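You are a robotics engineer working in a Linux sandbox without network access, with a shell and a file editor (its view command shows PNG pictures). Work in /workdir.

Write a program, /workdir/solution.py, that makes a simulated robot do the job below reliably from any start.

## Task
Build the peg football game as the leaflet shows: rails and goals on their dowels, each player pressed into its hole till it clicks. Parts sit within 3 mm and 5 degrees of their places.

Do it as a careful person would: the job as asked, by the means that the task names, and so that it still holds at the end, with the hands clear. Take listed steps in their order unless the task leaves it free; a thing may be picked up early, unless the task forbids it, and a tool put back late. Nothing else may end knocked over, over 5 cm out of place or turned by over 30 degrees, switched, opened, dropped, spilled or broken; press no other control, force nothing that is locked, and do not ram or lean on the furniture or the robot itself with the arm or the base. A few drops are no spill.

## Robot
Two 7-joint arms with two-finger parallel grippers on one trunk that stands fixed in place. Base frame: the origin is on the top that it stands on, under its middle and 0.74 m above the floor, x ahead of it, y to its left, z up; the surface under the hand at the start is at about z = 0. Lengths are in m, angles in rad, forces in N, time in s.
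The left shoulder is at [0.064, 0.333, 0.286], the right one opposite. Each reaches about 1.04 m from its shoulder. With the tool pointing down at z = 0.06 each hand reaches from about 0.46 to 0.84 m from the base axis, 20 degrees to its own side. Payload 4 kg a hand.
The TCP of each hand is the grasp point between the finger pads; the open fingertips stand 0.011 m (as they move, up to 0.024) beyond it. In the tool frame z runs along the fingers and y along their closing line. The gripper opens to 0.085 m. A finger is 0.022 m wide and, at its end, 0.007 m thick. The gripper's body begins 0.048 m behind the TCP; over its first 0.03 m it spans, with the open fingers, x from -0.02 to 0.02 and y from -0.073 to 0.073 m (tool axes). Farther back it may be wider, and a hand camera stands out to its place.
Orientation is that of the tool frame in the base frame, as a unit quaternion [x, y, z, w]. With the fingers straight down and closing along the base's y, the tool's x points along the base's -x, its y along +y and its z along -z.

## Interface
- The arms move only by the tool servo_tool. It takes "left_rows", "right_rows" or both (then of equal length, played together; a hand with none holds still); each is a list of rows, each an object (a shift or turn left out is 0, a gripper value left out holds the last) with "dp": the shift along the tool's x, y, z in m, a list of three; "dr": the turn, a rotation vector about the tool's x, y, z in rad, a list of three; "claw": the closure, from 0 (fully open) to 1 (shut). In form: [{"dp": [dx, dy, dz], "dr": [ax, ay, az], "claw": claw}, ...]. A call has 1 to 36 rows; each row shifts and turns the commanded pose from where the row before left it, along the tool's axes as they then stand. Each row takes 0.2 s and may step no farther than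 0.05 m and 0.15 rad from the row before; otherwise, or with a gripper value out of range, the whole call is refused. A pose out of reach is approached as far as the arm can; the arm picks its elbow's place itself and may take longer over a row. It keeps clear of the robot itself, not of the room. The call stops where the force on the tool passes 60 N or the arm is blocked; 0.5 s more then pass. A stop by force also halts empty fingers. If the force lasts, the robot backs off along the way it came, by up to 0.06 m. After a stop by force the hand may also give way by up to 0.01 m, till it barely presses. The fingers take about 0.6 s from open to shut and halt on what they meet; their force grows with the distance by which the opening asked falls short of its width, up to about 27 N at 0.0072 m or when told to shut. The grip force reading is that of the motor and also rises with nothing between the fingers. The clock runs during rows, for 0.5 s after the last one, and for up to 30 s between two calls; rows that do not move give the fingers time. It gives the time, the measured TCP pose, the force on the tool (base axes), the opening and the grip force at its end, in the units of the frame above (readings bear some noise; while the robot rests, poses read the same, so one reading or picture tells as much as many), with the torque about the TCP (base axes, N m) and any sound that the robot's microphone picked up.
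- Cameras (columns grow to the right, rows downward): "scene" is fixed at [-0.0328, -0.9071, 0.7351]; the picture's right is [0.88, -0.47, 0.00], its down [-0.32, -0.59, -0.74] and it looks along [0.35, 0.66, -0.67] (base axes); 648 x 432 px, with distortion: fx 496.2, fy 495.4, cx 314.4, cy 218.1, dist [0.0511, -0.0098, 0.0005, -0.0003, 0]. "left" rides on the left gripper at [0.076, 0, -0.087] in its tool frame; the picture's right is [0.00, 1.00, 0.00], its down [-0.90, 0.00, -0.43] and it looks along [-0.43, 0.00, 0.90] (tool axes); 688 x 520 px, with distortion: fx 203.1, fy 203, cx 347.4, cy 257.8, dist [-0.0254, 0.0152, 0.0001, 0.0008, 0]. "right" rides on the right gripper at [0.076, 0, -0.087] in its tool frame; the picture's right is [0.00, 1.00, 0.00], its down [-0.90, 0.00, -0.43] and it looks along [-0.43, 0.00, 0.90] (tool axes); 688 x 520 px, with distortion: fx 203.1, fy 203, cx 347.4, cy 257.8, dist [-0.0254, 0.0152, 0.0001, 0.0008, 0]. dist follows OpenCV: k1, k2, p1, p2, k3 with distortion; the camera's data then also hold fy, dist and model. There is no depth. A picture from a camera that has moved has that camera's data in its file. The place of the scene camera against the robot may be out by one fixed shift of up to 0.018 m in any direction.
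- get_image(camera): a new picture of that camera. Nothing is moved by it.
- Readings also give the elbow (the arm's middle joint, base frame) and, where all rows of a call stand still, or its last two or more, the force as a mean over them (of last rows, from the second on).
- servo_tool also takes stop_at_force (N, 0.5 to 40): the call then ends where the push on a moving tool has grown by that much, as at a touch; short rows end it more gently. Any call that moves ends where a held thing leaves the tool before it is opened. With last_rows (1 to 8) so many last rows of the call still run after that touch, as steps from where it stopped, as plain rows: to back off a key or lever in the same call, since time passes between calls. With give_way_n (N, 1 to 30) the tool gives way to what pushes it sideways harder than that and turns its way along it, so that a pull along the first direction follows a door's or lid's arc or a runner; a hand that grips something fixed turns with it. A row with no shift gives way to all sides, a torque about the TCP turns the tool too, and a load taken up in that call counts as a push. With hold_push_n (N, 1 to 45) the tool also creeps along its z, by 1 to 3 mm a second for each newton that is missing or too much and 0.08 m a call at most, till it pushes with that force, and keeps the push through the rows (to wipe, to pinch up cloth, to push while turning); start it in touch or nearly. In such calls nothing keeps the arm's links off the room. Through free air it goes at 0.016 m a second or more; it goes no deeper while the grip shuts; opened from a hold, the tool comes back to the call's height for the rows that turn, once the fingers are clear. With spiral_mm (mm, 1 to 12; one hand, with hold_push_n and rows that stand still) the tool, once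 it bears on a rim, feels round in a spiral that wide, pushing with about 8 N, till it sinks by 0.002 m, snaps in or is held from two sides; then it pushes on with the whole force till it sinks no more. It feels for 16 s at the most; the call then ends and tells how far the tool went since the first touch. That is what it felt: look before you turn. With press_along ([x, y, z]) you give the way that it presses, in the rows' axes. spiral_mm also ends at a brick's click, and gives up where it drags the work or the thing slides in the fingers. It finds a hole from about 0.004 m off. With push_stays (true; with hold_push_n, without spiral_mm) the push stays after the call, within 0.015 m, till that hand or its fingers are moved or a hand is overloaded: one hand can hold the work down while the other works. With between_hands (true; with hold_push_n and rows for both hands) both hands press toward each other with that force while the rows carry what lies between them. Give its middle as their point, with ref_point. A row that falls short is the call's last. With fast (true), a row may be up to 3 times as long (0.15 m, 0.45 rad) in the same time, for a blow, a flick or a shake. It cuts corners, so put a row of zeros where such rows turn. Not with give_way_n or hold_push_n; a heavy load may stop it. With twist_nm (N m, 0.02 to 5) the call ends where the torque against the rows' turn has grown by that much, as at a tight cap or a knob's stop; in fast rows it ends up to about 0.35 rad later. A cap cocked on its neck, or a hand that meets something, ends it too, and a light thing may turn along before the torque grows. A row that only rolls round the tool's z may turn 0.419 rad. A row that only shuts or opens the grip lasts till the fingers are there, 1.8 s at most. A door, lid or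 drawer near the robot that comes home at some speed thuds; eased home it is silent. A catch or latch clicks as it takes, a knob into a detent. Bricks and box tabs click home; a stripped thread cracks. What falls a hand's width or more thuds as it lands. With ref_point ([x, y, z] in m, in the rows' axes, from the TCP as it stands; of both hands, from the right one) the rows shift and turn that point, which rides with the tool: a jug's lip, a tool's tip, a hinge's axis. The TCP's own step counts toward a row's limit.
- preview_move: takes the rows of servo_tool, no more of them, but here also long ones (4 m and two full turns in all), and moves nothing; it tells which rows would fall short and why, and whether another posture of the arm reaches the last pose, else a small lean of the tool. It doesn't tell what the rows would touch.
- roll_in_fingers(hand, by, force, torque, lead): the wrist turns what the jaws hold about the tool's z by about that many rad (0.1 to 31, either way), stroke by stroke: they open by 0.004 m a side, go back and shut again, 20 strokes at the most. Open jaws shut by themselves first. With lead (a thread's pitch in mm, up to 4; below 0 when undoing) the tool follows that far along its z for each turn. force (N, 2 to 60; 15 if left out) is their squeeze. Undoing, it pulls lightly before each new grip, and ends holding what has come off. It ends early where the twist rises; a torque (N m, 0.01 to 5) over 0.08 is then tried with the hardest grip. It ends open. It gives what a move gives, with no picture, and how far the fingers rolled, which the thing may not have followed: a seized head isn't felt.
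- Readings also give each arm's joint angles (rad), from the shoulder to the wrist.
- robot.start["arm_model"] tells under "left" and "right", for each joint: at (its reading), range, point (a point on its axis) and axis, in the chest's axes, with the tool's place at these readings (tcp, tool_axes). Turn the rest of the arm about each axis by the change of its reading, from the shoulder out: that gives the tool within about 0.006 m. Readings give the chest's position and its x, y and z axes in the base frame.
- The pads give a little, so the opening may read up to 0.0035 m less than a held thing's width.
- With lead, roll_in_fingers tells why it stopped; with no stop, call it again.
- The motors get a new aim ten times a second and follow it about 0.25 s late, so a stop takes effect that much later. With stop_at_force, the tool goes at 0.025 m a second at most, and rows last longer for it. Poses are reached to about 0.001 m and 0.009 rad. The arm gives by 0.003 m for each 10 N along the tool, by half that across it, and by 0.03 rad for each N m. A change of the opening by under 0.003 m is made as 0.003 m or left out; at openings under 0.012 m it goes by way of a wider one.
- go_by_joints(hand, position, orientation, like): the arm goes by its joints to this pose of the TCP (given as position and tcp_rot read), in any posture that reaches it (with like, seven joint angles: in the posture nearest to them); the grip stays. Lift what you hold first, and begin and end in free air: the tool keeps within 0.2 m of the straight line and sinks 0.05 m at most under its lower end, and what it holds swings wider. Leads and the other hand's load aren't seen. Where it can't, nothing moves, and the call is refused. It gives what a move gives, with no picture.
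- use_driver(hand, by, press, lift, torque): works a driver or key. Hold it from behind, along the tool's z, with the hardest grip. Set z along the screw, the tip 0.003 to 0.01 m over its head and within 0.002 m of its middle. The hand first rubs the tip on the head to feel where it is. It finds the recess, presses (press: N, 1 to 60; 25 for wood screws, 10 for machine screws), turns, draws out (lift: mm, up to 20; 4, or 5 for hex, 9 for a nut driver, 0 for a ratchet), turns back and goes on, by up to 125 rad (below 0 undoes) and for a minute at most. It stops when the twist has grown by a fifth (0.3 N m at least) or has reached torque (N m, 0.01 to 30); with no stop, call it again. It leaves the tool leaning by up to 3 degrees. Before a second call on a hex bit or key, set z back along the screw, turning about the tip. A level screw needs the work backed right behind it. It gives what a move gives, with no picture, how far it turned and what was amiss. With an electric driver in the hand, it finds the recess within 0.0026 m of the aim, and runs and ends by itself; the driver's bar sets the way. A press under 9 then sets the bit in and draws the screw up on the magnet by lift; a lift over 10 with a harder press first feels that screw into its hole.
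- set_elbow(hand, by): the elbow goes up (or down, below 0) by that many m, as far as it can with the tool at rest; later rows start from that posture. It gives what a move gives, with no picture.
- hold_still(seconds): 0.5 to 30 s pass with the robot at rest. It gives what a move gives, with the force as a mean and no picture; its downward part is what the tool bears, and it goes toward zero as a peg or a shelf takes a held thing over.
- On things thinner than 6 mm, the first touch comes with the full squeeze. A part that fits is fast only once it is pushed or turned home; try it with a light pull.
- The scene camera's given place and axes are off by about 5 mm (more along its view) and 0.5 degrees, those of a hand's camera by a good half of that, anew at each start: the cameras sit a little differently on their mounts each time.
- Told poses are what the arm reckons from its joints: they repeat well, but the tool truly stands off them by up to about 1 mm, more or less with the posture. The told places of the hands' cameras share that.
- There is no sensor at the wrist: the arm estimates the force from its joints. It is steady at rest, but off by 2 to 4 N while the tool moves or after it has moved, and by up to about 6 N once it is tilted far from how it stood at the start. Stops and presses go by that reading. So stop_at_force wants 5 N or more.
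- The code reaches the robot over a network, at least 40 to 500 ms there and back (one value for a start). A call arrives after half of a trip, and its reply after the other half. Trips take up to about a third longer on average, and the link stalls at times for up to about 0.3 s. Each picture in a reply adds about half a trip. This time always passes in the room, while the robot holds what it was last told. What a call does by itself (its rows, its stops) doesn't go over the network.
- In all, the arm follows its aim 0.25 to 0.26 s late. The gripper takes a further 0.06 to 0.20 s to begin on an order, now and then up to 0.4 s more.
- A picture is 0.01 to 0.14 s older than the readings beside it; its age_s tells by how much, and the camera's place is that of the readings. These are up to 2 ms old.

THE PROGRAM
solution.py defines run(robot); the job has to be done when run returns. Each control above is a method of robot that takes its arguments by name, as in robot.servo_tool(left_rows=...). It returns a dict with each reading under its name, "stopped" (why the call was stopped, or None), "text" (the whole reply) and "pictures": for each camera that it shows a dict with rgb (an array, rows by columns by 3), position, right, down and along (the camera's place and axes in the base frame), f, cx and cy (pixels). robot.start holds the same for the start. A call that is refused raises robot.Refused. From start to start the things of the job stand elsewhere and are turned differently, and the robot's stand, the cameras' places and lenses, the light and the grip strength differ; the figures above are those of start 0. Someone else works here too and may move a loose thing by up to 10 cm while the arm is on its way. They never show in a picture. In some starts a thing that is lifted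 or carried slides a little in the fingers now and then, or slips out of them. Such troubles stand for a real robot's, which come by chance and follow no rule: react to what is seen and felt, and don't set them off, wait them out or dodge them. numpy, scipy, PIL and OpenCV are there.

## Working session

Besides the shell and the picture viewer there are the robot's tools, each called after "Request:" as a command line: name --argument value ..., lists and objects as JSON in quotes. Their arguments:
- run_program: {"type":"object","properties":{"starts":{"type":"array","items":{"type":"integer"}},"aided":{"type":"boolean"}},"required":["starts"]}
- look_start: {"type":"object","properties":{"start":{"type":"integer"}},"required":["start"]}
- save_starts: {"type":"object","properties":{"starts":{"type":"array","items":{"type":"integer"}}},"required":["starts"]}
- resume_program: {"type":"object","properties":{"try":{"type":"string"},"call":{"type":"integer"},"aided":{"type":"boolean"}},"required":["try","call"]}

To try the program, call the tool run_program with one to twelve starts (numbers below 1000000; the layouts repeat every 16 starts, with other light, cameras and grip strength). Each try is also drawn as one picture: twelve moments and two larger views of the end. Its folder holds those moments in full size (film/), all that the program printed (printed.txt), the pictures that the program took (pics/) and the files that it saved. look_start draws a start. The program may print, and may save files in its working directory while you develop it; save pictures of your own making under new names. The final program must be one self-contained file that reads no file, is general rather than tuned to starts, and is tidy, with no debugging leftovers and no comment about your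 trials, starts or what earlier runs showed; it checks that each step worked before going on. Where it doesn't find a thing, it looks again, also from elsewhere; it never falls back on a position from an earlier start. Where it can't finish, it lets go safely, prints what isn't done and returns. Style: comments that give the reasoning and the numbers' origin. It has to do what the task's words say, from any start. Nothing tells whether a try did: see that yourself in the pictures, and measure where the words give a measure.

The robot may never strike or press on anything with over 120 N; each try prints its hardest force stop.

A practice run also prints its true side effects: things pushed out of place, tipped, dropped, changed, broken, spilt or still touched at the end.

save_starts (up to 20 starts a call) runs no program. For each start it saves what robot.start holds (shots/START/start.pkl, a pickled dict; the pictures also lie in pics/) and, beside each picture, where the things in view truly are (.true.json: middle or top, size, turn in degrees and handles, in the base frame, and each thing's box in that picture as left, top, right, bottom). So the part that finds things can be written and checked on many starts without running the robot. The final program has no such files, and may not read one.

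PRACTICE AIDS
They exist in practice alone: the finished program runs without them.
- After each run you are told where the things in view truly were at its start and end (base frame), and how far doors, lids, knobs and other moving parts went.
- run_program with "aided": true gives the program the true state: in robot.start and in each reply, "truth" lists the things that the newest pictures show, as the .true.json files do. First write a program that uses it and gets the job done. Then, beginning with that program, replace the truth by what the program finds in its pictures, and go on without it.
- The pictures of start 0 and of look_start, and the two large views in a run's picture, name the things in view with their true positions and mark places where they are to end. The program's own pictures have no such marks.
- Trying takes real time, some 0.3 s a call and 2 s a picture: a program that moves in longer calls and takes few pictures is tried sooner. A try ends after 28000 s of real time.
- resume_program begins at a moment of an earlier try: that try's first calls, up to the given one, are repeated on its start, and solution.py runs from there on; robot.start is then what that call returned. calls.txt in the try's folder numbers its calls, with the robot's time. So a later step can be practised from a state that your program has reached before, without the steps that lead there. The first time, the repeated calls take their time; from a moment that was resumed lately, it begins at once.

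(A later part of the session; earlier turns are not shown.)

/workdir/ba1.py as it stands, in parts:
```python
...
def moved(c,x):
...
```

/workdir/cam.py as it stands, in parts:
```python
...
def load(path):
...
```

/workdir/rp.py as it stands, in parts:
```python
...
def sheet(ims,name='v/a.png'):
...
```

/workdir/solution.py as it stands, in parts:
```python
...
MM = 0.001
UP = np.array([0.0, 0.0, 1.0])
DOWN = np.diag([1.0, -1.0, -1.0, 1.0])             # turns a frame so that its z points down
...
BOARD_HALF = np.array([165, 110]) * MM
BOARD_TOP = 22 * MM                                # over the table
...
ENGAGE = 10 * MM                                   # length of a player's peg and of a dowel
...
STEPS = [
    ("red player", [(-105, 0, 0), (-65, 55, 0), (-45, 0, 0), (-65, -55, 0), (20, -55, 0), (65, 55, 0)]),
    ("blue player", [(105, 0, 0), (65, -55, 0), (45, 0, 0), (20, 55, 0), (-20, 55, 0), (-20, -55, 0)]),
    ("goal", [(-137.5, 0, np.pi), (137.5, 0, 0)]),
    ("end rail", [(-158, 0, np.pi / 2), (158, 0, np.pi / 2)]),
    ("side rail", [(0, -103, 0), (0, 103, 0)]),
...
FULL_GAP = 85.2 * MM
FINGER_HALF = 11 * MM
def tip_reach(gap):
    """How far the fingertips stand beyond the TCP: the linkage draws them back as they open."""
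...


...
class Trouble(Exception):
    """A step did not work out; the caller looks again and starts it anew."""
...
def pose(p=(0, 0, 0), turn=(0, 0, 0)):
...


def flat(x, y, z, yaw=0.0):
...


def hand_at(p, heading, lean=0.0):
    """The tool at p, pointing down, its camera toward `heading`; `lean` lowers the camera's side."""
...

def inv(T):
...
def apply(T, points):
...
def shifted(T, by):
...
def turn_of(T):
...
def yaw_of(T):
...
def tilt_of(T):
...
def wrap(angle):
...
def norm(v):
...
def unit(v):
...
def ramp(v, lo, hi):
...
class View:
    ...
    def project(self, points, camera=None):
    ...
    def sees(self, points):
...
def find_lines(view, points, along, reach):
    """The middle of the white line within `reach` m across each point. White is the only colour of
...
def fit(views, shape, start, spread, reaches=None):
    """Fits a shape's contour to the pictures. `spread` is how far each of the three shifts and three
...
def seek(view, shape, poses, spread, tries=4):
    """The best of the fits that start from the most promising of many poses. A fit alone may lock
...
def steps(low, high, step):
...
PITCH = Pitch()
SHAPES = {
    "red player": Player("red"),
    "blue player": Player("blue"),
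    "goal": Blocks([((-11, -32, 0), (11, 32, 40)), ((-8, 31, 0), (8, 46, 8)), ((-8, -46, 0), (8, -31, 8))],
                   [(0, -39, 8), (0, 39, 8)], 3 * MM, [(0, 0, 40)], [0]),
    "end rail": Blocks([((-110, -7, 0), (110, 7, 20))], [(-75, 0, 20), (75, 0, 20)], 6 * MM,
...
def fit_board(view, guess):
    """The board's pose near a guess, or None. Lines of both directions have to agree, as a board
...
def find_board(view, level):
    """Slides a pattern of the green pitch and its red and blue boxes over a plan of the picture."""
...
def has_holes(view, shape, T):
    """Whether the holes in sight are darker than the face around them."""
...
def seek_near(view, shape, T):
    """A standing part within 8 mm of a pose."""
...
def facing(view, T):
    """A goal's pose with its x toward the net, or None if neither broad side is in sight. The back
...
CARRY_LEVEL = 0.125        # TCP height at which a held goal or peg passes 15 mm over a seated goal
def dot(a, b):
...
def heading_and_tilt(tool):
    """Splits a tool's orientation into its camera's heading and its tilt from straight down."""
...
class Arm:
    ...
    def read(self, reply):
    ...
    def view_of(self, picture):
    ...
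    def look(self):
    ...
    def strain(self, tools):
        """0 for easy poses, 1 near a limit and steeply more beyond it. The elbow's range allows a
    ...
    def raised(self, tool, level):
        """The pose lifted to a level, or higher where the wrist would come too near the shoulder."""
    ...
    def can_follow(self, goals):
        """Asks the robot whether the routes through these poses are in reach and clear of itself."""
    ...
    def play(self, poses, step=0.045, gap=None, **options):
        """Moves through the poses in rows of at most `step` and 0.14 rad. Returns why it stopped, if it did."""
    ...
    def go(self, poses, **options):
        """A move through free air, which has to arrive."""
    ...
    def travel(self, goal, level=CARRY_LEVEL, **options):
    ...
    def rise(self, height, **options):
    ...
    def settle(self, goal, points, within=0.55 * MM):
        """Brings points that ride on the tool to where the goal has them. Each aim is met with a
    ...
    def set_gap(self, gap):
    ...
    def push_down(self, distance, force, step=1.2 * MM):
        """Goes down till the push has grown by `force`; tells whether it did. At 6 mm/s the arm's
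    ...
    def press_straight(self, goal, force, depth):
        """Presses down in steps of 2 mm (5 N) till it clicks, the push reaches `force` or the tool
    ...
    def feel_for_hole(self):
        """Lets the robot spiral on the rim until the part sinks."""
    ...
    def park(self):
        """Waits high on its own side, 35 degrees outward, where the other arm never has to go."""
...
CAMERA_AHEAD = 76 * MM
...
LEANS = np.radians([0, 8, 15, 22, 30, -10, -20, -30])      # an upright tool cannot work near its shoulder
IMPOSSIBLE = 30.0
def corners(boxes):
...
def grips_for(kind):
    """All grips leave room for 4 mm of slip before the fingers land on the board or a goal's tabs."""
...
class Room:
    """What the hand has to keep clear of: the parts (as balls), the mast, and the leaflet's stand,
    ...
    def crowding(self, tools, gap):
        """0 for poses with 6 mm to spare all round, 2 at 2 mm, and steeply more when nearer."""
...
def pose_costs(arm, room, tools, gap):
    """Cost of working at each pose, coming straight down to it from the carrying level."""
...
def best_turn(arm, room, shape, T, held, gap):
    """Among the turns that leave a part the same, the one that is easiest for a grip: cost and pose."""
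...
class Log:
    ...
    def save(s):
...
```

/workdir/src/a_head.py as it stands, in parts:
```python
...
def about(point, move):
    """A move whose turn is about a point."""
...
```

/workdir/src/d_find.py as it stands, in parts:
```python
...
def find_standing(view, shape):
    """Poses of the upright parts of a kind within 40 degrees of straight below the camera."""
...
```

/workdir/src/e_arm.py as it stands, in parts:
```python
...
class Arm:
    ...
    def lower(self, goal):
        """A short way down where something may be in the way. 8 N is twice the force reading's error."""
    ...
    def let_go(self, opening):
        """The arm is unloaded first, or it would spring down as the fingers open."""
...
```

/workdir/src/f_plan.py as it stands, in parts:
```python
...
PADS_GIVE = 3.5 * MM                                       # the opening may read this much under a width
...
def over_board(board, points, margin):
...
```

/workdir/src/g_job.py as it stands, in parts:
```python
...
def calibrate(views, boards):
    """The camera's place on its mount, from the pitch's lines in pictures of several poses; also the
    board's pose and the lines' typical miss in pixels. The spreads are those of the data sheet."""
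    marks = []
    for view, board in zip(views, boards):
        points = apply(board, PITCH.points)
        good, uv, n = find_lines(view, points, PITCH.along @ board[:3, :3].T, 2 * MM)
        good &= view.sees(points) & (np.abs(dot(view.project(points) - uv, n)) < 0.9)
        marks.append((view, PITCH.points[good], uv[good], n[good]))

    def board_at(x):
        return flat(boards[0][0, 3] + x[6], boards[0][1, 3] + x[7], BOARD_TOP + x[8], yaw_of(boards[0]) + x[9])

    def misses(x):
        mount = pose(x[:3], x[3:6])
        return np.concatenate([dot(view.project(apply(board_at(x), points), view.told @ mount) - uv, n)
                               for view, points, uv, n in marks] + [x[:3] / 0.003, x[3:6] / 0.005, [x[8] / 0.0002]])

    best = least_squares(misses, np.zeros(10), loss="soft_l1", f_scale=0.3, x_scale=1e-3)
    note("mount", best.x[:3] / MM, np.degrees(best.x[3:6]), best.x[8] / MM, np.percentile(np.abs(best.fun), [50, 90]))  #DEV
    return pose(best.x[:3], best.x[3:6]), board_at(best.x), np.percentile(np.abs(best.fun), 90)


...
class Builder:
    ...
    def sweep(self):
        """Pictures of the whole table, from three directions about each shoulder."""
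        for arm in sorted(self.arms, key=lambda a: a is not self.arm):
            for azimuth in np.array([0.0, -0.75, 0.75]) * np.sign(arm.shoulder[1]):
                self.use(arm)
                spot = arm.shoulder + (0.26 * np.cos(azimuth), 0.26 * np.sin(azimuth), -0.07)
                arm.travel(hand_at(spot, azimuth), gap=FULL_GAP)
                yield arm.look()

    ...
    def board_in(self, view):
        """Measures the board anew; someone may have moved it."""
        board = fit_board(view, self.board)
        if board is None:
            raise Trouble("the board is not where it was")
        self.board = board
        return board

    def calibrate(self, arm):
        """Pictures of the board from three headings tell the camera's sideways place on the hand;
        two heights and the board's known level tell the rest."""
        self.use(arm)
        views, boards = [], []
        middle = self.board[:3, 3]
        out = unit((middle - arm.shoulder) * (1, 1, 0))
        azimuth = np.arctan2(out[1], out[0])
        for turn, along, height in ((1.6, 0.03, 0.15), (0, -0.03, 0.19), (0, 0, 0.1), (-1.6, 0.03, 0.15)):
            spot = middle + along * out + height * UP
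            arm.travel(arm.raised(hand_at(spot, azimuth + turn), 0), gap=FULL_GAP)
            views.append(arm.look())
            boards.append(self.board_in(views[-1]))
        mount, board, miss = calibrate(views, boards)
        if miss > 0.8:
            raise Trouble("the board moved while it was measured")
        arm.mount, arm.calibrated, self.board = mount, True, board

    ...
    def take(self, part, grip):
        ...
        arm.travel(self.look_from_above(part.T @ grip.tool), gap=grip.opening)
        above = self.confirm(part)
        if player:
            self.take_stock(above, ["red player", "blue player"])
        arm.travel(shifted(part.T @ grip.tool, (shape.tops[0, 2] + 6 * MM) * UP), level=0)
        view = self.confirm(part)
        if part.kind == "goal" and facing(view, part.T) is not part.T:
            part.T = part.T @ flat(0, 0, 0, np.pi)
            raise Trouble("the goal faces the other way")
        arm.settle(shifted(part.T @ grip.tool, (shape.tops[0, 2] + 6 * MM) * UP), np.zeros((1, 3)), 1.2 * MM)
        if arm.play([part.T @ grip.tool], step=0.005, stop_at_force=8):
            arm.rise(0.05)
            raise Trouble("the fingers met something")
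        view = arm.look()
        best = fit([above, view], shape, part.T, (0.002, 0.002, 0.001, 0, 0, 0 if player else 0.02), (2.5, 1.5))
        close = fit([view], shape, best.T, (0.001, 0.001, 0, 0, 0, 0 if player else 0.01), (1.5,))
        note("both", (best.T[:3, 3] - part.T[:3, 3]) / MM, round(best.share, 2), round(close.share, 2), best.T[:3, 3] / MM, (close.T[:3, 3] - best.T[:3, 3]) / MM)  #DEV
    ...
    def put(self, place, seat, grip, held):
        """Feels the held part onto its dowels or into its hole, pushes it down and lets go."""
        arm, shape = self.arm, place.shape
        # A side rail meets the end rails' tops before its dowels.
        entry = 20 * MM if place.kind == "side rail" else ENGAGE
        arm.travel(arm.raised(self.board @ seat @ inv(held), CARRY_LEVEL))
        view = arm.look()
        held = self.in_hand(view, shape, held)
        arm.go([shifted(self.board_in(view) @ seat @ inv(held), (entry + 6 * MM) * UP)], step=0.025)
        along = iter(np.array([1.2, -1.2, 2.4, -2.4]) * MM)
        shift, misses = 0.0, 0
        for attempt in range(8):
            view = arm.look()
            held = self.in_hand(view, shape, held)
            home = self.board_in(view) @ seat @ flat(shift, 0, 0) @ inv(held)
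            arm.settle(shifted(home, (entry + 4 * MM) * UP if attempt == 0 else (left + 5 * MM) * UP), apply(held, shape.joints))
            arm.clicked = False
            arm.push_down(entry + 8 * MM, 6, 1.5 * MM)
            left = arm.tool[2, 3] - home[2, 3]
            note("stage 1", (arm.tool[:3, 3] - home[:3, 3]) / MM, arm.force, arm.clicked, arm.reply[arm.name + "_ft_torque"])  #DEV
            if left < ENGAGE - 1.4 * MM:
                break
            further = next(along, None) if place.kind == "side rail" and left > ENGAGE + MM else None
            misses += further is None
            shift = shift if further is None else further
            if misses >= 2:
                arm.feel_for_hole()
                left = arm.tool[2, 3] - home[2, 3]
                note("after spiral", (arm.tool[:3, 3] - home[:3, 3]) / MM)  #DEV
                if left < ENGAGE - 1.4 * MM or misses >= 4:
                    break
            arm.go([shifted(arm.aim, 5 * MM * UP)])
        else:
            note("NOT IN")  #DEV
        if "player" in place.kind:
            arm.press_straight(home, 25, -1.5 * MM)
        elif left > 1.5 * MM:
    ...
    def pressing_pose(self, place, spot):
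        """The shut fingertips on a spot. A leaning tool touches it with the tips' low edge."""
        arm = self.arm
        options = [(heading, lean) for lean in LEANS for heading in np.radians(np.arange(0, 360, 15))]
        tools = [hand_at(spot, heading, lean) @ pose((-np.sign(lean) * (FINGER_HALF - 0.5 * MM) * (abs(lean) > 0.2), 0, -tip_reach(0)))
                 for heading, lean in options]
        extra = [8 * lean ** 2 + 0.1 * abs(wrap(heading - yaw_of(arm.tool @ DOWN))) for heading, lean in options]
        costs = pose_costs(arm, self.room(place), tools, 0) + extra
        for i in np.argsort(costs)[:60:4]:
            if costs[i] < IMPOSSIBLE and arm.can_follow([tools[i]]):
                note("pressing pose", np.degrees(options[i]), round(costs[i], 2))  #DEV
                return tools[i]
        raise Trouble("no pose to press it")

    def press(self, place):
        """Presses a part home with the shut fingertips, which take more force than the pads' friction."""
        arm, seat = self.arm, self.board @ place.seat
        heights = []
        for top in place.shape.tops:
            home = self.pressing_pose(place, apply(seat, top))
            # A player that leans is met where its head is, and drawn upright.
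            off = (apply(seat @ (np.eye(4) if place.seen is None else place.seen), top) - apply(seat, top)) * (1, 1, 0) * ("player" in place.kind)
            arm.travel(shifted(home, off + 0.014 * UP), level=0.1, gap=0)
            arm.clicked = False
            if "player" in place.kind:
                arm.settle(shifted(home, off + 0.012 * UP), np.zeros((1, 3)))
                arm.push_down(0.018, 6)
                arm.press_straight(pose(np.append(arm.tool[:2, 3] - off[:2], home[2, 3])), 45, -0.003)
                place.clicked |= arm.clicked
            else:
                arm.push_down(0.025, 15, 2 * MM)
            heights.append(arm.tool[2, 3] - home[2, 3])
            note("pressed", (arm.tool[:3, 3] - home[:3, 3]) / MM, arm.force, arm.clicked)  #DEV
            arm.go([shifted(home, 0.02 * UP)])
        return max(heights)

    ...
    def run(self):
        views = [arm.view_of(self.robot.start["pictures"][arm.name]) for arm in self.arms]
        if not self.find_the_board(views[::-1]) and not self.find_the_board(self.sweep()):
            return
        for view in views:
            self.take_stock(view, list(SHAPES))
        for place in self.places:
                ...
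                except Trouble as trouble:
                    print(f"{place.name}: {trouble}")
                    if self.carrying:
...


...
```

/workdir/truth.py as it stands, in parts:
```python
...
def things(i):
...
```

```bash
cd /workdir && git init -q 2>/dev/null; cp src/g_job.py src_v2/g_job_quick.py; rm src/g_job.py && cat > src/g_scene.py <<'E'


# ------------------------------------------------------------------------------------------------
# What is known of the things on the table
# ------------------------------------------------------------------------------------------------
def calibrate(views, boards):
    """The camera's place on its mount, from the pitch's lines in pictures of several poses; also the
    board's pose and the lines' miss in pixels. The mount's spread is that of the data sheet."""
    marks = []
    for view, board in zip(views, boards):
        points = apply(board, PITCH.points)
        good, uv, n = find_lines(view, points, PITCH.along @ board[:3, :3].T, 2 * MM)
        good &= view.sees(points) & (np.abs(dot(view.project(points) - uv, n)) < 0.9)
        marks.append((view, PITCH.points[good], uv[good], n[good]))

    def board_at(x):
        return flat(boards[0][0, 3] + x[6], boards[0][1, 3] + x[7], BOARD_TOP + x[8], yaw_of(boards[0]) + x[9])

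    def misses(x):
        mount = pose(x[:3], x[3:6])
        return np.concatenate([dot(view.project(apply(board_at(x), points), view.told @ mount) - uv, n)
                               for view, points, uv, n in marks] + [x[:3] / 0.003, x[3:6] / 0.005, [x[8] / 0.0002]])

    best = least_squares(misses, np.zeros(10), loss="soft_l1", f_scale=0.3, x_scale=1e-3)
    note("mount", best.x[:3] / MM, np.degrees(best.x[3:6]), best.x[8] / MM, np.percentile(np.abs(best.fun), [50, 90]))  #DEV
    return pose(best.x[:3], best.x[3:6]), board_at(best.x), np.percentile(np.abs(best.fun), 90)


def balls_of(shape, T):
    return np.column_stack([apply(T, shape.balls[:, :3]), shape.balls[:, 3]])


def space_between(a, b):
    """The least distance between two sets of balls."""
    return (norm(a[:, None, :3] - b[:, :3]) - a[:, None, 3] - b[:, 3]).min(initial=1.0)


class Part:
    """A loose part and its pose when last seen."""

    def __init__(self, shape, T):
        self.shape, self.T = shape, T
        self.failures = 0
        self.faced = shape.sort != "goal"       # whether it is known which way round it stands
        self.grip = self.held = None            # in the hand: the grip, and its pose in the tool's frame

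    def update(self, T, view):
        """Takes over a new measure, turned like the last one unless the picture shows a goal's net.
        Beyond 0.2 m a goal's posts are too few pixels wide to be sure."""
        turns = [0, np.pi] if self.shape.sort == "goal" else self.shape.turns
        self.T = max((T @ flat(0, 0, 0, turn) for turn in turns), key=lambda turned: turned[:3, 0] @ self.T[:3, 0])
        if self.shape.sort == "goal":
            turned, near = facing(view, self.T), norm(view.eye - T[:3, 3]) < 0.2
            if turned is not None and (near or not self.faced):
                self.T, self.faced = turned, near


class Place:
    """A place on the board, as a pose in the board's frame."""

    def __init__(self, shape, x, y, turn):
        self.shape, self.seat = shape, flat(x * MM, y * MM, 0, turn)
        self.name = f"the {shape.name} at ({x:g}, {y:g}) mm on the board"
        self.filled = False                     # a part has been put there
        self.clicked = False
        self.done = False                       # it is known to sit home


class Scene:
    def __init__(self):
        self.board = None
        self.steps = [[Place(SHAPES[name], *spot) for spot in spots] for name, spots in STEPS]
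        self.places = sum(self.steps, [])
        self.loose = []                         # the one seen longest ago first
        self.homes = []                         # shapes and poses of the parts as they were laid out
        self.farthest = 0.0

    def parts(self, shape):
        return [part for part in self.loose if part.shape is shape]

    def wanted(self, shape):
        return sum(place.shape is shape and not place.filled for place in self.places)

    def missing(self, shape):
        return self.wanted(shape) - len(self.parts(shape))

    def add(self, shape, T, view):
        """Notes a part that was seen. With one too many, the oldest sighting is of a part that has moved."""
        known = [part for part in self.parts(shape) if norm(part.T[:3, 3] - T[:3, 3]) < 0.02]
        part = known[0] if known else Part(shape, T)
        part.update(T, view)
        self.loose = [other for other in self.loose if other is not part] + [part]
        if self.missing(shape) < 0:
            self.loose.remove(self.parts(shape)[0])
        if not known and sum(home is shape for home, _ in self.homes) < self.wanted(shape):
            self.homes.append((shape, part.T))
        note("found", shape.name, T[:3, 3] / MM, round(np.degrees(yaw_of(part.T))), round(np.degrees(tilt_of(part.T)))) if not known else None  #DEV

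    def take_stock(self, view, shapes):
        """Notes the loose parts that stand upright beside the board."""
        for shape in filter(self.wanted, shapes):
            for T in find_standing(view, shape):
                if not over_board(self.board, T[:3, 3], 0.01):
                    self.add(shape, T, view)

    def balls(self, but=None):
        """All parts but one, and the bare dowels of all places but one, as obstacles."""
        balls = [balls_of(part.shape, part.T) for part in self.loose if part is not but]
        for place in self.places:
            seat = self.board @ place.seat
            if place.filled and place is not but:
                balls.append(balls_of(place.shape, seat))
            elif place.shape.sort != "player" and place is not but:
                balls.append(np.column_stack([apply(seat, place.shape.joints + 7 * MM * UP), [3 * MM] * 2]))
        return np.concatenate(balls)

    def room(self, but=None):
        # The stand is behind the board and the trays; what was dropped later tells nothing of it.
        edge = apply(self.board, corners([(np.append(-BOARD_HALF, 0), np.append(BOARD_HALF, 0))]))[:, 0].max()
        farthest = max([edge + 0.01] + [balls_of(*home)[:, 0].max() for home in self.homes])
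        return Room(self.board, self.balls(but), farthest)
E
sed -i '/self.farthest = 0.0/d' src/g_scene.py
cat > src/h_job.py <<'E'


# ------------------------------------------------------------------------------------------------
# The job
# ------------------------------------------------------------------------------------------------
ATTEMPTS = 6
TOLERANCE = 3 * MM                              # from the task


class Builder:
    def __init__(self, robot):
        self.robot = robot
        self.arms = [Arm(robot, "right"), Arm(robot, "left")]
        self.arm = None                         # the one at work; the other is parked
        self.scene = Scene()
        self.load = None                        # the part in the hand
        self.lead = None                        # where a part went missing
        self.board_lost = False

    # ---- looking ----

    def use(self, arm):
        if arm is not self.arm:
            for other in self.arms:
                if other is not arm:
                    other.park()
            self.arm = arm

    def sweep(self):
        """Pictures of the whole table, from three directions about each shoulder."""
        for arm in sorted(self.arms, key=lambda a: a is not self.arm):
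            for azimuth in np.array([0.0, -0.75, 0.75]) * np.sign(arm.shoulder[1]):
                self.use(arm)
                spot = arm.shoulder + (0.26 * np.cos(azimuth), 0.26 * np.sin(azimuth), -0.07)
                arm.travel(hand_at(spot, azimuth), gap=FULL_GAP)
                yield arm.look()

    def overviews(self, spot):
        """Pictures from 0.19 m over a spot, which then lies amid what the open fingers leave in
        sight, with a whole side rail around it. Up to three, from headings far apart."""
        headings, room = np.radians(np.arange(0, 360, 20)), self.scene.room()

        def options(arm):
            out = (spot - arm.shoulder) * (1, 1, 0)
            middle = (arm.shoulder + unit(out) * np.clip(norm(out), 0.22, 0.6)) * (1, 1, 0) + 0.19 * UP
            tools = np.array([hand_at(middle, heading) for heading in headings])
            costs = pose_costs(arm, room, tools, FULL_GAP) + 20 * norm((middle - spot)[:2])
            return np.median(costs) + 0.7 * (arm is not self.arm), arm, tools, costs

        _, arm, tools, costs = min(map(options, self.arms), key=lambda option: option[0])
        self.calibrate(arm)
        costs += 0.1 * np.abs(wrap(headings - yaw_of(arm.tool @ DOWN)))
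        taken = []
        for i in np.argsort(costs):
            if costs[i] < IMPOSSIBLE and all(abs(wrap(headings[i] - h)) > 1.6 for h in taken) and arm.can_follow([tools[i]]):
                taken.append(headings[i])
                arm.travel(tools[i], gap=FULL_GAP)
                yield arm.look()

    def find_the_board(self, views):
        for view in views:
            board = find_board(view, BOARD_TOP)
            if board is not None:
                self.scene.board, self.board_lost = board, False
                return True
        return False

    def board_in(self, view):
        """Measures the board anew; someone may have moved it."""
        board = fit_board(view, self.scene.board)
        if board is None:
            self.board_lost = True
            raise Trouble("the board is not where it was")
        self.scene.board = board
        return board

    def calibrate(self, arm):
        """Before an arm's first work: pictures of the board from three headings tell the camera's
        sideways place on the hand; two heights and the board's known level tell the rest."""
        self.use(arm)
        if arm.calibrated:
            return
        views, boards = [], []
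        middle = self.scene.board[:3, 3]
        out = unit((middle - arm.shoulder) * (1, 1, 0))
        azimuth = np.arctan2(out[1], out[0])
        for turn, along, height in ((1.6, 0.03, 0.15), (0, -0.03, 0.19), (0, 0, 0.1), (-1.6, 0.03, 0.15)):
            spot = middle + along * out + height * UP
            arm.travel(arm.raised(hand_at(spot, azimuth + turn), 0), gap=FULL_GAP)
            views.append(arm.look())
            boards.append(self.board_in(views[-1]))
        mount, board, miss = calibrate(views, boards)
        if miss > 0.8:
            raise Trouble("the board moved while it was measured")
        arm.mount, arm.calibrated, self.scene.board = mount, True, board

    def look_for(self, shape):
        """Looks until the loose parts of a kind are all known, and if it can, those that lie among them."""
        scene = self.scene
        kin = [other for other in SHAPES.values() if other.sort == shape.sort]
        homes = [T[:3, 3] for other, T in scene.homes if other in kin]
        spots = [self.lead] * (self.lead is not None) + [np.mean(homes, 0) for _ in homes[:1]]
        self.lead = None
        for spot in spots:
            if not any(map(scene.missing, kin)):
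                break
            for view in self.overviews(spot):
                scene.take_stock(view, kin)
                if not any(map(scene.missing, kin)):
                    break
        if scene.missing(shape):
            for view in self.sweep():
                scene.take_stock(view, SHAPES.values())
                if not scene.missing(shape):
                    break
        if not scene.parts(shape):
            raise Trouble(f"no loose {shape.name} is to be seen")

    def lose(self, part, why):
        """Forgets where a part is; the next search begins where it was."""
        self.scene.loose.remove(part)
        self.lead = part.T[:3, 3]
        raise Trouble(f"the {part.shape.name} {why}")

    # ---- taking a part ----

    def choose(self, place):
        """The hand, part and grip that best reach both the part and the place. Returns the part, with
        its grip and turned as it is to be taken, and its seat, turned as it is to be put in."""
        scene, options = self.scene, []
        rooms = {part: scene.room(part) for part in scene.parts(place.shape)}
        room = scene.room(place)
        for arm in self.arms:
            for grip in grips_for(place.shape):
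                put_cost, seat = best_turn(arm, room, place.shape, scene.board @ place.seat, grip)
                for part in rooms if put_cost < IMPOSSIBLE else ():
                    take_cost, T = best_turn(arm, rooms[part], part.shape, part.T, grip)
                    cost = grip.cost + put_cost + take_cost + 0.7 * (arm is not self.arm) + part.failures
                    if take_cost < IMPOSSIBLE:
                        options.append((cost, arm, grip, part, T, seat))
        for cost, arm, grip, part, T, seat in sorted(options, key=lambda option: option[0])[:12]:
            self.use(arm)
            if arm.can_follow([T @ grip.tool, seat @ grip.tool]):
                note("plan", place.name, arm.name, round(cost, 2), T[:3, 3] / MM, "grip", grip.tool[:3, 3] / MM, grip.opening, np.degrees(tilt_of(grip.tool @ DOWN)).round(), "headings", np.degrees([yaw_of(T @ grip.tool @ DOWN), yaw_of(seat @ grip.tool @ DOWN)]).round())  #DEV
                part.T, part.grip = T, grip
                return part, inv(scene.board) @ seat
        raise Trouble(f"no grip reaches both a {place.shape.name} and its place")

    def look_from_above(self, tool):
        """A pose for a picture before a grip, best with the camera right over the work: with the
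        picture from the grip itself, that gives two directions about 35 degrees apart."""
        arm, (heading, _) = self.arm, heading_and_tilt(tool)
        level = flat(tool[0, 3], tool[1, 3], max(CARRY_LEVEL, tool[2, 3] + 0.07), heading)
        shifts = ((-CAMERA_AHEAD, 0, 0), (-0.04, 0.06, 0), (-0.04, -0.06, 0), (0, 0.07, 0), (0, -0.07, 0), (0, 0, 0))
        poses = np.array([arm.raised(hand_at(apply(level, s), heading), 0) for s in shifts])
        costs = arm.strain(poses) + self.scene.room().crowding(poses, arm.gap) + 0.1 * np.arange(len(poses))
        costs += 15 * (poses[:, 2, 3] - CARRY_LEVEL) + 3 * ramp(norm(poses[:, :2, 3] - arm.shoulder[:2]), 0.2, 0.15)
        return poses[int(costs.argmin())]

    def confirm(self, part):
        """Looks whether a part and its neighbours still stand where they were, and measures them anew."""
        view, before = self.arm.look(), part.T
        best = seek_near(view, part.shape, part.T)
        note("confirm", (best.T[:3, 3] - part.T[:3, 3]) / MM, round(best.share, 2), best.count)  #DEV
        # A rail that was pushed along itself still fits with its long edges, but not with its holes.
        if best.share < 0.6 or part.shape.sort == "rail" and not has_holes(view, part.shape, best.T):
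            self.lose(part, "is not where it was")
        part.update(best.T, view)
        if part.T[:3, 0] @ before[:3, 0] < 0:
            raise Trouble("the goal faces the other way")
        tool = part.T @ part.grip.tool
        for other in list(self.scene.loose):
            if other is not part and norm((balls_of(other.shape, other.T)[:, :2] - tool[:2, 3])).min() < 0.06:
                best = seek_near(view, other.shape, other.T)
                note("neighbour", other.shape.name, round(best.share, 2), best.count) if best.share < 0.6 else None  #DEV
                if best.share > 0.7:
                    other.update(best.T, view)
                elif best.share < 0.35 and best.count > 30 and not part.failures:
                    self.lose(other, "next to it is not where it was")
        if self.scene.room(part).crowding(tool[None], part.grip.opening)[0] > IMPOSSIBLE:
            raise Trouble(f"the {part.shape.name} has too little room for this grip")
        return view

    def take(self, part):
        """Grips a part and lifts it. Someone may move it at any time, so it is looked at from above,
        just over its top and between the fingers."""
        arm, shape, grip = self.arm, part.shape, part.grip
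        turn = 0 if shape.sort == "player" else 0.02

        def hover():
            return part.T @ pose((shape.height + 6 * MM) * UP) @ grip.tool

        arm.travel(self.look_from_above(part.T @ grip.tool), gap=grip.opening)
        views = [self.confirm(part)]
        arm.travel(hover(), level=0)
        views.append(self.confirm(part))
        if not part.faced:
            arm.travel(arm.raised(hand_at(part.T[:3, 3], yaw_of(hover() @ DOWN)), 0.09), level=0)
            self.confirm(part)
            arm.travel(hover(), level=0)
        # Two directions tell its height: it may stand on a tray or beside it.
        part.T = fit(views, shape, part.T, (0.002, 0.002, 0.002, 0, 0, turn), (2.5, 1.5)).T
        arm.settle(hover(), np.zeros((1, 3)), 1.2 * MM)
        if arm.play([part.T @ grip.tool], step=0.005, stop_at_force=8):
            self.lose(part, "cannot be reached: the fingers met something")
        view = arm.look()
        both = fit([views[0], view], shape, part.T, (0.002, 0.002, 0.001, 0, 0, turn), (2.5, 1.5))
        close = fit([view], shape, both.T, (0.001, 0.001, 0, 0, 0, turn / 2), (1.5,))
        note("both", (both.T[:3, 3] - part.T[:3, 3]) / MM, round(both.share, 2), round(close.share, 2), both.T[:3, 3] / MM, (close.T[:3, 3] - both.T[:3, 3]) / MM)  #DEV
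        if close.share < 0.6 or shape.sort == "rail" and not has_holes(view, shape, close.T):
            self.lose(part, "moved")
        part.T = close.T
        arm.settle(part.T @ grip.tool, np.zeros((1, 3)), 1.0 * MM)
        arm.set_gap(0)
        note("gripped", arm.gap / MM, arm.force, (inv(arm.tool) @ part.T)[:3, 3] / MM)  #DEV
        if abs(arm.gap - grip.width) > PADS_GIVE:
            arm.set_gap(grip.opening)
            self.lose(part, "is not between the fingers")
        # The closing fingers have centred the part and squared it to their pads.
        part.held = pose((inv(arm.tool) @ part.T)[:3, 3] * (1, 0, 1), turn_of(inv(grip.tool)))
        self.scene.loose.remove(part)
        self.load = part
        arm.rise(0.016, step=0.005)
        if shape.sort == "rail":
            # A drooping rail would sweep over the board, so its hold is checked before it is carried.
            arm.go([arm.raised(arm.aim, CARRY_LEVEL)])
            if not self.in_hand(arm.look()) and part.failures < 3:
                raise Trouble("the rail has sagged in the fingers")

    def in_hand(self, view):
        """Measures the held part in the tool's frame, and tells whether it is held well. It may have
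        slid down the pads, and turned between them. One camera can hardly tell a player's slide from
        a shift toward the fingers' far side, nor see a rail's height and pitch; so small changes
        count as shifts, large ones as slides, and a rail is left to level itself on the dowels."""
        arm, part = self.arm, self.load
        shape, T = part.shape, arm.tool @ part.held
        if arm.gap < part.grip.width - PADS_GIVE:
            raise Trouble(f"the {shape.name} slipped out of the fingers")
        if shape.sort == "rail":
            best = fit([view], shape, T, (0.2 * MM, 0.4 * MM, 3 * MM, 0, 0.03, 0.005), (2.5, 1.5))
            change = inv(T) @ best.T
            new = T @ flat(0, change[1, 3], 0, yaw_of(change))
            well = best.share > 0.5 and tilt_of(change) < 0.07 and has_holes(view, shape, best.T)
        else:
            pads = apply(inv(part.held), (0, 0, 0.012))
            poses = [T @ about(pads, pose(-slide * UP, (0, pitch, 0)))
                     for slide in steps(-1, 14, 1) * MM for pitch in np.radians(steps(-12, 12, 3))]
            best = seek([view], shape, poses, (0.4 * MM, 0.4 * MM, 3 * MM, 0.005, 0.03, 0.005))
            if abs(best.T[2, 3] - T[2, 3]) < 1.3 * MM:
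                level = shifted(best.T, (T[2, 3] - best.T[2, 3]) * UP)
                best = fit([view], shape, level, (MM, 0.4 * MM, 0.3 * MM, 0.005, 0.02, 0.005), (2, 1.5))
            new, well = best.T, best.share > 0.6
        change = inv(T) @ best.T  #DEV
        note("in hand", change[:3, 3] / MM, np.degrees(turn_of(change)), round(best.share, 2), best.count, arm.gap / MM, "" if well else "BAD")  #DEV
        if best.share > 0.6:
            part.held = inv(arm.tool) @ new
        return well

    def put_back(self):
        """Sets the held part down where it was taken from."""
        arm, part = self.arm, self.load
        tool = part.T @ inv(part.held)
        arm.travel(arm.raised(tool, CARRY_LEVEL))
        self.in_hand(arm.look())
        tool = part.T @ inv(part.held)
        arm.play([shifted(tool, 0.014 * UP), shifted(tool, -0.002 * UP)], step=0.004, stop_at_force=6)
        if part.shape.sort == "player" and arm.tool[2, 3] > tool[2, 3] + ENGAGE / 2:
            arm.feel_for_hole()
        arm.let_go(part.grip.opening)
        self.load = None
        self.scene.loose.append(part)

    # ---- putting it in ----

    def put(self, place, seat):
        """Feels the held part onto its dowels or into its hole, pushes it down and lets go."""
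        arm, part, shape = self.arm, self.load, place.shape
        player, side_rail = shape.sort == "player", shape.name == "side rail"

        def measure(shift=0.0):
            view = arm.look()
            self.in_hand(view)
            return self.board_in(view) @ seat @ flat(shift, 0, 0) @ inv(part.held)

        # An end rail sits only 2.5 mm behind its goal, so it comes down 5 mm farther out.
        out = 5 * MM * unit(self.scene.board[:3, :3] @ seat[:3, 3]) * (shape.name == "end rail")
        # A side rail meets the end rails' tops before its dowels.
        left = shape.height if side_rail else ENGAGE
        arm.travel(arm.raised(shifted(self.scene.board @ seat @ inv(part.held), out), CARRY_LEVEL))
        arm.lower(shifted(measure(), out + (left + 6 * MM) * UP))
        # It has just 0.5 mm of play at each end; if it catches there, it is tried a little along itself.
        shifts = iter(np.array([1.2, -1.2, 2.4, -2.4]) * MM if side_rail else ())
        shift, misses, arm.clicked = 0.0, 0, False
        while True:
            home = measure(shift)
            arm.settle(shifted(home, (left + 4 * MM) * UP), apply(part.held, shape.joints))
            arm.push_down(left + 8 * MM, 6, 1.5 * MM)
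            left = arm.tool[2, 3] - home[2, 3]
            note("stage 1", (arm.tool[:3, 3] - home[:3, 3]) / MM, arm.force, arm.clicked, arm.reply[arm.name + "_ft_torque"])  #DEV
            # A peg sticks as soon as its chamfer is in; the dowels are a sliding fit.
            if left < (ENGAGE - 1.4 * MM if player else 3 * MM):
                break
            further = next(shifts, None) if left > ENGAGE + MM else None
            shift, misses = (shift, misses + 1) if further is None else (further, misses)
            if misses >= 2 and further is None:
                arm.feel_for_hole()
                left = arm.tool[2, 3] - home[2, 3]
                note("after spiral", (arm.tool[:3, 3] - home[:3, 3]) / MM)  #DEV
                if left < (ENGAGE - 1.4 * MM if player else 7 * MM):
                    break
            if misses >= 4:
                raise Trouble(f"the {shape.name} does not go in")
            arm.rise(5 * MM)
        if player:
            arm.press_straight(home, 25, -1.5 * MM)      # the pads slip beyond about 20 N
        elif left > 1.5 * MM:
            arm.push_down(left + 6 * MM, 12)
            note("stage 2", (arm.tool[:3, 3] - home[:3, 3]) / MM, arm.force, arm.clicked)  #DEV
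        arm.let_go(part.grip.opening)
        self.load, place.filled = None, True
        place.done = place.clicked = player and arm.clicked

    def pressing_pose(self, place, spot):
        """The shut fingertips on a spot, with the hand that can get there. A leaning tool touches
        it with the tips' low edge."""
        options = [(heading, lean) for lean in LEANS for heading in np.radians(np.arange(0, 360, 15))]
        tools = [hand_at(spot, heading, lean)
                 @ pose((-np.sign(lean) * (FINGER_HALF - 0.5 * MM) * (abs(lean) > 0.2), 0, -tip_reach(0)))
                 for heading, lean in options]
        for arm in sorted(self.arms, key=lambda a: a is not self.arm):
            extra = [8 * lean ** 2 + 0.1 * abs(wrap(heading - yaw_of(arm.tool @ DOWN))) for heading, lean in options]
            costs = pose_costs(arm, self.scene.room(place), tools, 0) + extra
            for i in np.argsort(costs)[:60:4]:
                if costs[i] < IMPOSSIBLE:
                    self.use(arm)
                    if arm.can_follow([tools[i]]):
                        note("pressing pose", arm.name, np.degrees(options[i]), round(costs[i], 2))  #DEV
                        return tools[i]
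        raise Trouble("no hand reaches its top")

    def lean_of(self, place):
        """How far the head of a player that is not yet home stands beside its place."""
        view = self.arm.look()
        seat, leans = self.board_in(view) @ place.seat, np.radians(steps(-8, 8, 2))
        poses = [seat @ about(place.shape.joints[0], pose(z * UP, (a, b, 0)))
                 for z in steps(0, 10, 1) * MM for a in leans for b in leans]
        best = seek([view], place.shape, poses, (0.4 * MM, 0.4 * MM, 2 * MM, 0.04, 0.04, 0.005))
        note("seat", (inv(seat) @ best.T)[:3, 3] / MM, np.degrees(turn_of(inv(seat) @ best.T)), round(best.share, 2), best.count)  #DEV
        return (apply(best.T, place.shape.tops[0]) - apply(seat, place.shape.tops[0])) * (1, 1, 0) * (best.share > 0.6)

    def press(self, place, top):
        """Presses a part home with the shut fingertips, which take more force than the pads' friction.
        Returns how far its top then stands above where it should be."""
        loose_peg = place.shape.sort == "player" and not place.clicked
        # A player that leans is met where its head is, and drawn upright.
        off = self.lean_of(place) if loose_peg else np.zeros(3)
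        home = self.pressing_pose(place, apply(self.scene.board @ place.seat, top))
        arm = self.arm
        arm.go([arm.raised(arm.aim, 0.11)])
        arm.travel(shifted(home, off + 0.016 * UP), level=0.11, gap=0)
        arm.clicked = False
        if loose_peg:
            arm.settle(shifted(home, off + 0.012 * UP), np.zeros((1, 3)))
            arm.push_down(0.018, 6)
            arm.press_straight(pose(np.append(arm.tool[:2, 3] - off[:2], home[2, 3])), 45, -2 * TOLERANCE)
            place.clicked = arm.clicked
        else:
            arm.push_down(0.024, 15, 2 * MM)
        height = arm.tool[2, 3] - home[2, 3]
        note("pressed", (arm.tool[:3, 3] - home[:3, 3]) / MM, arm.force, arm.clicked)  #DEV
        arm.go([shifted(home, 0.02 * UP)])
        return height

    def secure(self, place):
        """Presses a part home and feels whether it sits. One that doesn't counts as loose again."""
        heights = [self.press(place, top) for top in place.shape.tops]
        player = place.shape.sort == "player"
        if min(heights) < -1.5 * TOLERANCE or max(heights) > TOLERANCE and not player:
            place.filled = place.clicked = False
            self.lead = apply(self.scene.board, place.seat[:3, 3])
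            raise Trouble("it does not sit on its place")
        if player and not place.clicked:
            raise Trouble("it has not clicked yet")
        place.done = True

    # ---- the whole ----

    def recover(self):
        """Brings the hand and the knowledge of the scene in order after a step that went wrong."""
        arm = self.arm
        if self.load and arm.gap < self.load.grip.width - PADS_GIVE:
            note("DROPPED", self.load.shape.name, arm.tool[:3, 3] / MM)  #DEV
            self.load, self.lead = None, apply(arm.tool, self.load.held[:3, 3])
        if self.load:
            arm.rise(0.016, step=0.005)
            self.put_back()
        if self.board_lost and not self.find_the_board(self.overviews(self.scene.board[:3, 3])):
            if not self.find_the_board(self.sweep()):
                raise Trouble("the board is not to be seen")

    def attempt(self, place):
        part = None
        try:
            self.recover()
            if not place.filled:
                self.look_for(place.shape)
                part, seat = self.choose(place)
                self.calibrate(self.arm)
                self.take(part)
                self.put(place, seat)
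            if not place.done:
                self.secure(place)
        except (Trouble, self.robot.Refused) as trouble:
            print(f"{place.name}: {trouble}")
            if part:
                part.failures += 1

    def build(self):
        """The leaflet's steps in their order. A place that keeps failing waits till the others of
        its step are filled; the next step begins only when this one is whole."""
        for step in self.scene.steps:
            for place in 2 * step:
                for _ in range(ATTEMPTS):
                    if not place.done:
                        self.attempt(place)
            if not all(place.done for place in step):
                return False
        return True

    def inspect(self):
        """Looks over the whole game once more. A part that no picture bears out will be felt for."""
        doubtful = self.scene.places
        for view in self.overviews(self.scene.board[:3, 3]):
            board = self.board_in(view)
            fits = {place: fit([view], place.shape, board @ place.seat, (MM, MM, MM, 0, 0, 0.01)) for place in doubtful}
            note("inspect", *[f"{f.share:.2f}/{f.count}/{norm(f.T[:3, 3] - apply(board, p.seat[:3, 3])) / MM:.1f}" for p, f in fits.items()])  #DEV
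            doubtful = [place for place, best in fits.items() if best.share < 0.5 or best.count < 30
                        or norm(best.T[:3, 3] - apply(board, place.seat[:3, 3])) > 2 * MM]
            if not doubtful:
                break
        for place in doubtful:
            place.done = False

    def start(self):
        """Finds the board, and the parts that the first pictures show."""
        views = [arm.view_of(self.robot.start["pictures"][arm.name]) for arm in self.arms]
        if not self.find_the_board(views[::-1]) and not self.find_the_board(self.sweep()):
            raise Trouble("the board is not to be seen")
        for view in views:
            self.scene.take_stock(view, SHAPES.values())

    def finish(self):
        """Puts back what the hand still holds, or else lowers it where it is; takes both hands away."""
        for _ in range(3):
            try:
                if self.load:
                    self.recover()
                for arm in self.arms:
                    arm.park()
                return
            except (Trouble, self.robot.Refused) as trouble:
                print(trouble)
                if self.load:
                    self.arm.push_down(self.arm.tool[2, 3], 6, 4 * MM)
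                    self.arm.set_gap(self.load.grip.opening)
                    self.load = None


def run(robot):
    robot = Log(robot)  #DEV
    atexit = robot  #DEV
    builder = Builder(robot)
    try:
        builder.start()
        if builder.build():
            builder.inspect()
            builder.build()
    except (Trouble, robot.Refused) as trouble:
        print(trouble)
    finally:
        builder.finish()
        robot.save()  #DEV
    undone = [place.name for place in builder.scene.places if not place.done]
    print("Not done: " + "; ".join(undone) if undone else "The game is built.")
E
sed -i '/atexit = robot/d' src/h_job.py
cat > build.py <<'E'
import glob,sys
final='final' in sys.argv
out=''
for f in sorted(glob.glob('src/*.py')):
    if final and 'z_dev' in f: continue
    for l in open(f):
        if final and l.rstrip().endswith('#DEV'): continue
        out+=l
open('solution.py','w').write(out); compile(out,'solution.py','exec'); print(len(out.splitlines()),'lines')
E
python3 build.py; python3 -m pyflakes solution.py 2>&1 | head
cat > t_plan.py <<'E'
import pickle,sys,time
exec(open('solution.py').read())
from truth import things
NM={'short end rail':'end rail','long side rail':'side rail'}
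class R:
    def preview_move(s,**k): return {'text':'ok'}
out=[]
def note(*a):
    if a[0]=='plan': out.append((a[2][0],a[3],int(a[9]),round(a[7][0]),round(a[8]*1000)))
for i in map(int,sys.argv[1:]):
    R.start=pickle.load(open(f'shots/{i}/start.pkl','rb')); b=Builder(R()); TT=things(i); sc=b.scene
    b.use=lambda arm:setattr(b,'arm',arm)
    t0=time.time(); b.start(); print('=====',i,[sc.missing(s) for s in SHAPES.values()],round(time.time()-t0,1))
    for t in TT:
        k=NM.get(t['name'],t['name'])
        if 'board' not in k and 'player' not in k and not any(norm(p.T[:2,3]-t['centre'][:2])<0.02 for p in sc.loose):
            T=flat(*t['centre'][:2],0.004,np.radians(t['yaw'])); sc.loose.append(Part(SHAPES[k],T)); sc.homes.append((SHAPES[k],T))
    t0=time.time(); out.clear()
    for p in sc.places:
        try:
            part,seat=b.choose(p); sc.loose.remove(part)
        except Trouble as e: print(e)
        p.filled=True
    print(round(time.time()-t0,1),round(sc.room().farthest,3),max(o[1] for o in out[:-6]),out[-6:])
E
python3 t_plan.py 0 1 2 3 4 5 6 7 8 9 10 11 12 13 14 15 2>&1 | cut -c1-260
```

```text
1537 lines
python3.13: No module named pyflakes
===== 0 [3, 1, 0, 0, 0] 11.2
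Traceback (most recent call last):
  File "/workdir/t_plan.py", line 21, in <module>
    part,seat=b.choose(p); sc.loose.remove(part)
              ~~~~~~~~^^^
  File "<string>", line 1166, in choose
  File "/workdir/t_plan.py", line 9, in note
    if a[0]=='plan': out.append((a[2][0],a[3],int(a[9]),round(a[7][0]),round(a[8]*1000)))
                                              ~~~^^^^^^
ValueError: invalid literal for int() with base 10: 'headings'
```

```bash
cd /workdir && wc -l src/*.py && python3 - <<'E'
s=open('t_plan.py').read()
s=s.replace("out.append((a[2][0],a[3],int(a[9]),round(a[7][0]),round(a[8]*1000)))","out.append((a[2][0],float(a[3]),int(a[8]),round(a[6][0]),round(a[7]*1000)))")
s=s.replace("if 'board' not in k and 'player' not in k and not any","if 'board' not in k and not any").replace("T=flat(*t['centre'][:2],0.004,","T=flat(*t['centre'][:2],0.015 if 'player' in k else 0.004,")
s=s.replace("    t0=time.time(); out.clear()","""    pl=[p.T[:2,3] for p in sc.loose if p.shape.sort=='player']; lo=np.array([t['centre'][:2] for t in TT if 'player' in t['name']]).min(0)
    for x in range(3):
        for y in range(4):
            q=lo+(0.055*x,0.052*y)
            if sc.missing(SHAPES['blue player'])>0 and all(norm(q-p)>0.02 for p in pl): sc.loose.append(Part(SHAPES['blue player'],flat(*q,0.015)))
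    t0=time.time(); out.clear()""")
open('t_plan.py','w').write(s)
E
(python3 t_plan.py 0 1 2 3 4 5 6 7 > v/p1.txt 2>&1 &  python3 t_plan.py 8 9 10 11 12 13 14 15 > v/p2.txt 2>&1; wait); cat v/p1.txt v/p2.txt | cut -c1-220
```

```text
  138 src/a_head.py
  204 src/b_view.py
  130 src/c_shapes.py
  133 src/d_find.py
  209 src/e_arm.py
   88 src/f_plan.py
  120 src/g_scene.py
  483 src/h_job.py
   32 src/z_dev.py
 1537 total
===== 0 [3, 1, 0, 0, 0] 10.6
4.4 0.478 33.47 [('r', 0.14, 8, 0, 80), ('r', 0.41, 10, 1, 80), ('r', 29.21, 0, 62, 28), ('r', 29.23, 0, 62, 28), ('r', 1.64, 0, 0, 28), ('r', 2.12, 22, 9, 28)]
===== 1 [3, 1, 0, 0, 0] 8.9
7.3 0.478 0.8 [('r', 0.25, 0, 0, 80), ('r', 1.58, 10, -1, 80), ('r', 1.31, 0, 62, 28), ('r', 1.29, 0, 62, 28), ('r', 0.59, 15, 4, 28), ('r', 0.24, 0, 0, 28)]
===== 2 [3, 1, 0, 0, 0] 10.9
7.2 0.46 15.71 [('r', 0.24, 0, 0, 80), ('r', 1.02, 15, 1, 80), ('r', 14.54, 0, 62, 28), ('r', 14.52, 0, 62, 28), ('r', 1.87, 15, 6, 28), ('r', 1.61, 0, 0, 28)]
===== 3 [0, 0, 0, 2, 2] 10.8
7.1 0.458 0.7 [('r', 0.33, 0, 0, 80), ('r', 1.74, 20, 1, 80), ('r', 6.03, 15, 74, 20), ('r', 1.14, 0, 62, 28), ('l', 0.72, 0, 0, 28), ('l', 0.03, 0, 0, 28)]
===== 4 [3, 1, 0, 0, 0] 9.7
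7.5 0.477 0.7 [('r', 0.22, 0, 0, 80), ('r', 0.36, 10, 1, 80), ('r', 1.16, 8, -60, 28), ('r', 1.15, 8, -60, 28), ('r', 0.3, 15, 4, 28), ('r', 1.12, 8, 2, 28)]
===== 5 [3, 1, 0, 2, 2] 10.0
4.7 0.48 29.44 [('r', 0.35, 8, 0, 80), ('r', 3.43, 20, -1, 80), ('r', 30.5, 0, 70, 28), ('l', 28.24, 0, 62, 28), ('l', 1.56, 0, 0, 28), ('l', 1.58, 0, 0, 28)]
===== 6 [0, 0, 0, 0, 0] 12.1
7.3 0.447 0.7 [('r', 0.23, 0, 0, 80), ('r', 1.28, 8, 0, 80), ('r', 1.16, 8, -60, 28), ('r', 1.19, 0, 62, 28), ('r', 0.35, 15, 4, 28), ('r', 4.04, 0, 0, 28)]
===== 7 [0, 0, 0, 2, 2] 10.6
7.6 0.477 0.97 [('r', 1.92, 22, -2, 80), ('r', 0.53, 10, 1, 80), ('r', 1.24, 0, 70, 28), ('r', 1.18, 8, -60, 28), ('r', 0.08, 0, 0, 28), ('r', 0.3, 15, 4, 28)]
===== 8 [0, 0, 0, 0, 0] 9.4
7.0 0.472 26.56 [('r', 0.23, 8, 0, 80), ('r', 0.69, 0, 0, 80), ('r', 1.16, 8, -60, 28), ('r', 1.15, 0, 62, 28), ('r', 0.62, 22, 7, 28), ('r', 0.11, 0, 0, 28)]
===== 9 [0, 0, 0, 2, 1] 10.4
8.9 0.484 23.7 [('r', 0.28, 0, 0, 80), ('r', 2.2, 20, -1, 80), ('r', 1.17, 8, -60, 28), ('r', 1.3, 0, 62, 28), ('r', 0.08, 0, 0, 28), ('r', 0.15, 8, 2, 28)]
===== 10 [4, 1, 0, 0, 1] 11.3
no grip reaches both a red player and its place
no grip reaches both a red player and its place
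no grip reaches both a red player and its place
no grip reaches both a red player and its place
no grip reaches both a red player and its place
no grip reaches both a red player and its place
no grip reaches both a blue player and its place
no grip reaches both a blue player and its place
no grip reaches both a blue player and its place
no grip reaches both a blue player and its place
no grip reaches both a blue player and its place
no grip reaches both a blue player and its place
no grip reaches both a end rail and its place
no grip reaches both a end rail and its place
Traceback (most recent call last):
  File "/workdir/t_plan.py", line 29, in <module>
    print(round(time.time()-t0,1),round(sc.room().farthest,3),max(o[1] for o in out[:-6]),out[-6:])
                                                              ~~~^^^^^^^^^^^^^^^^^^^^^^^^
ValueError: max() iterable argument is empty
```

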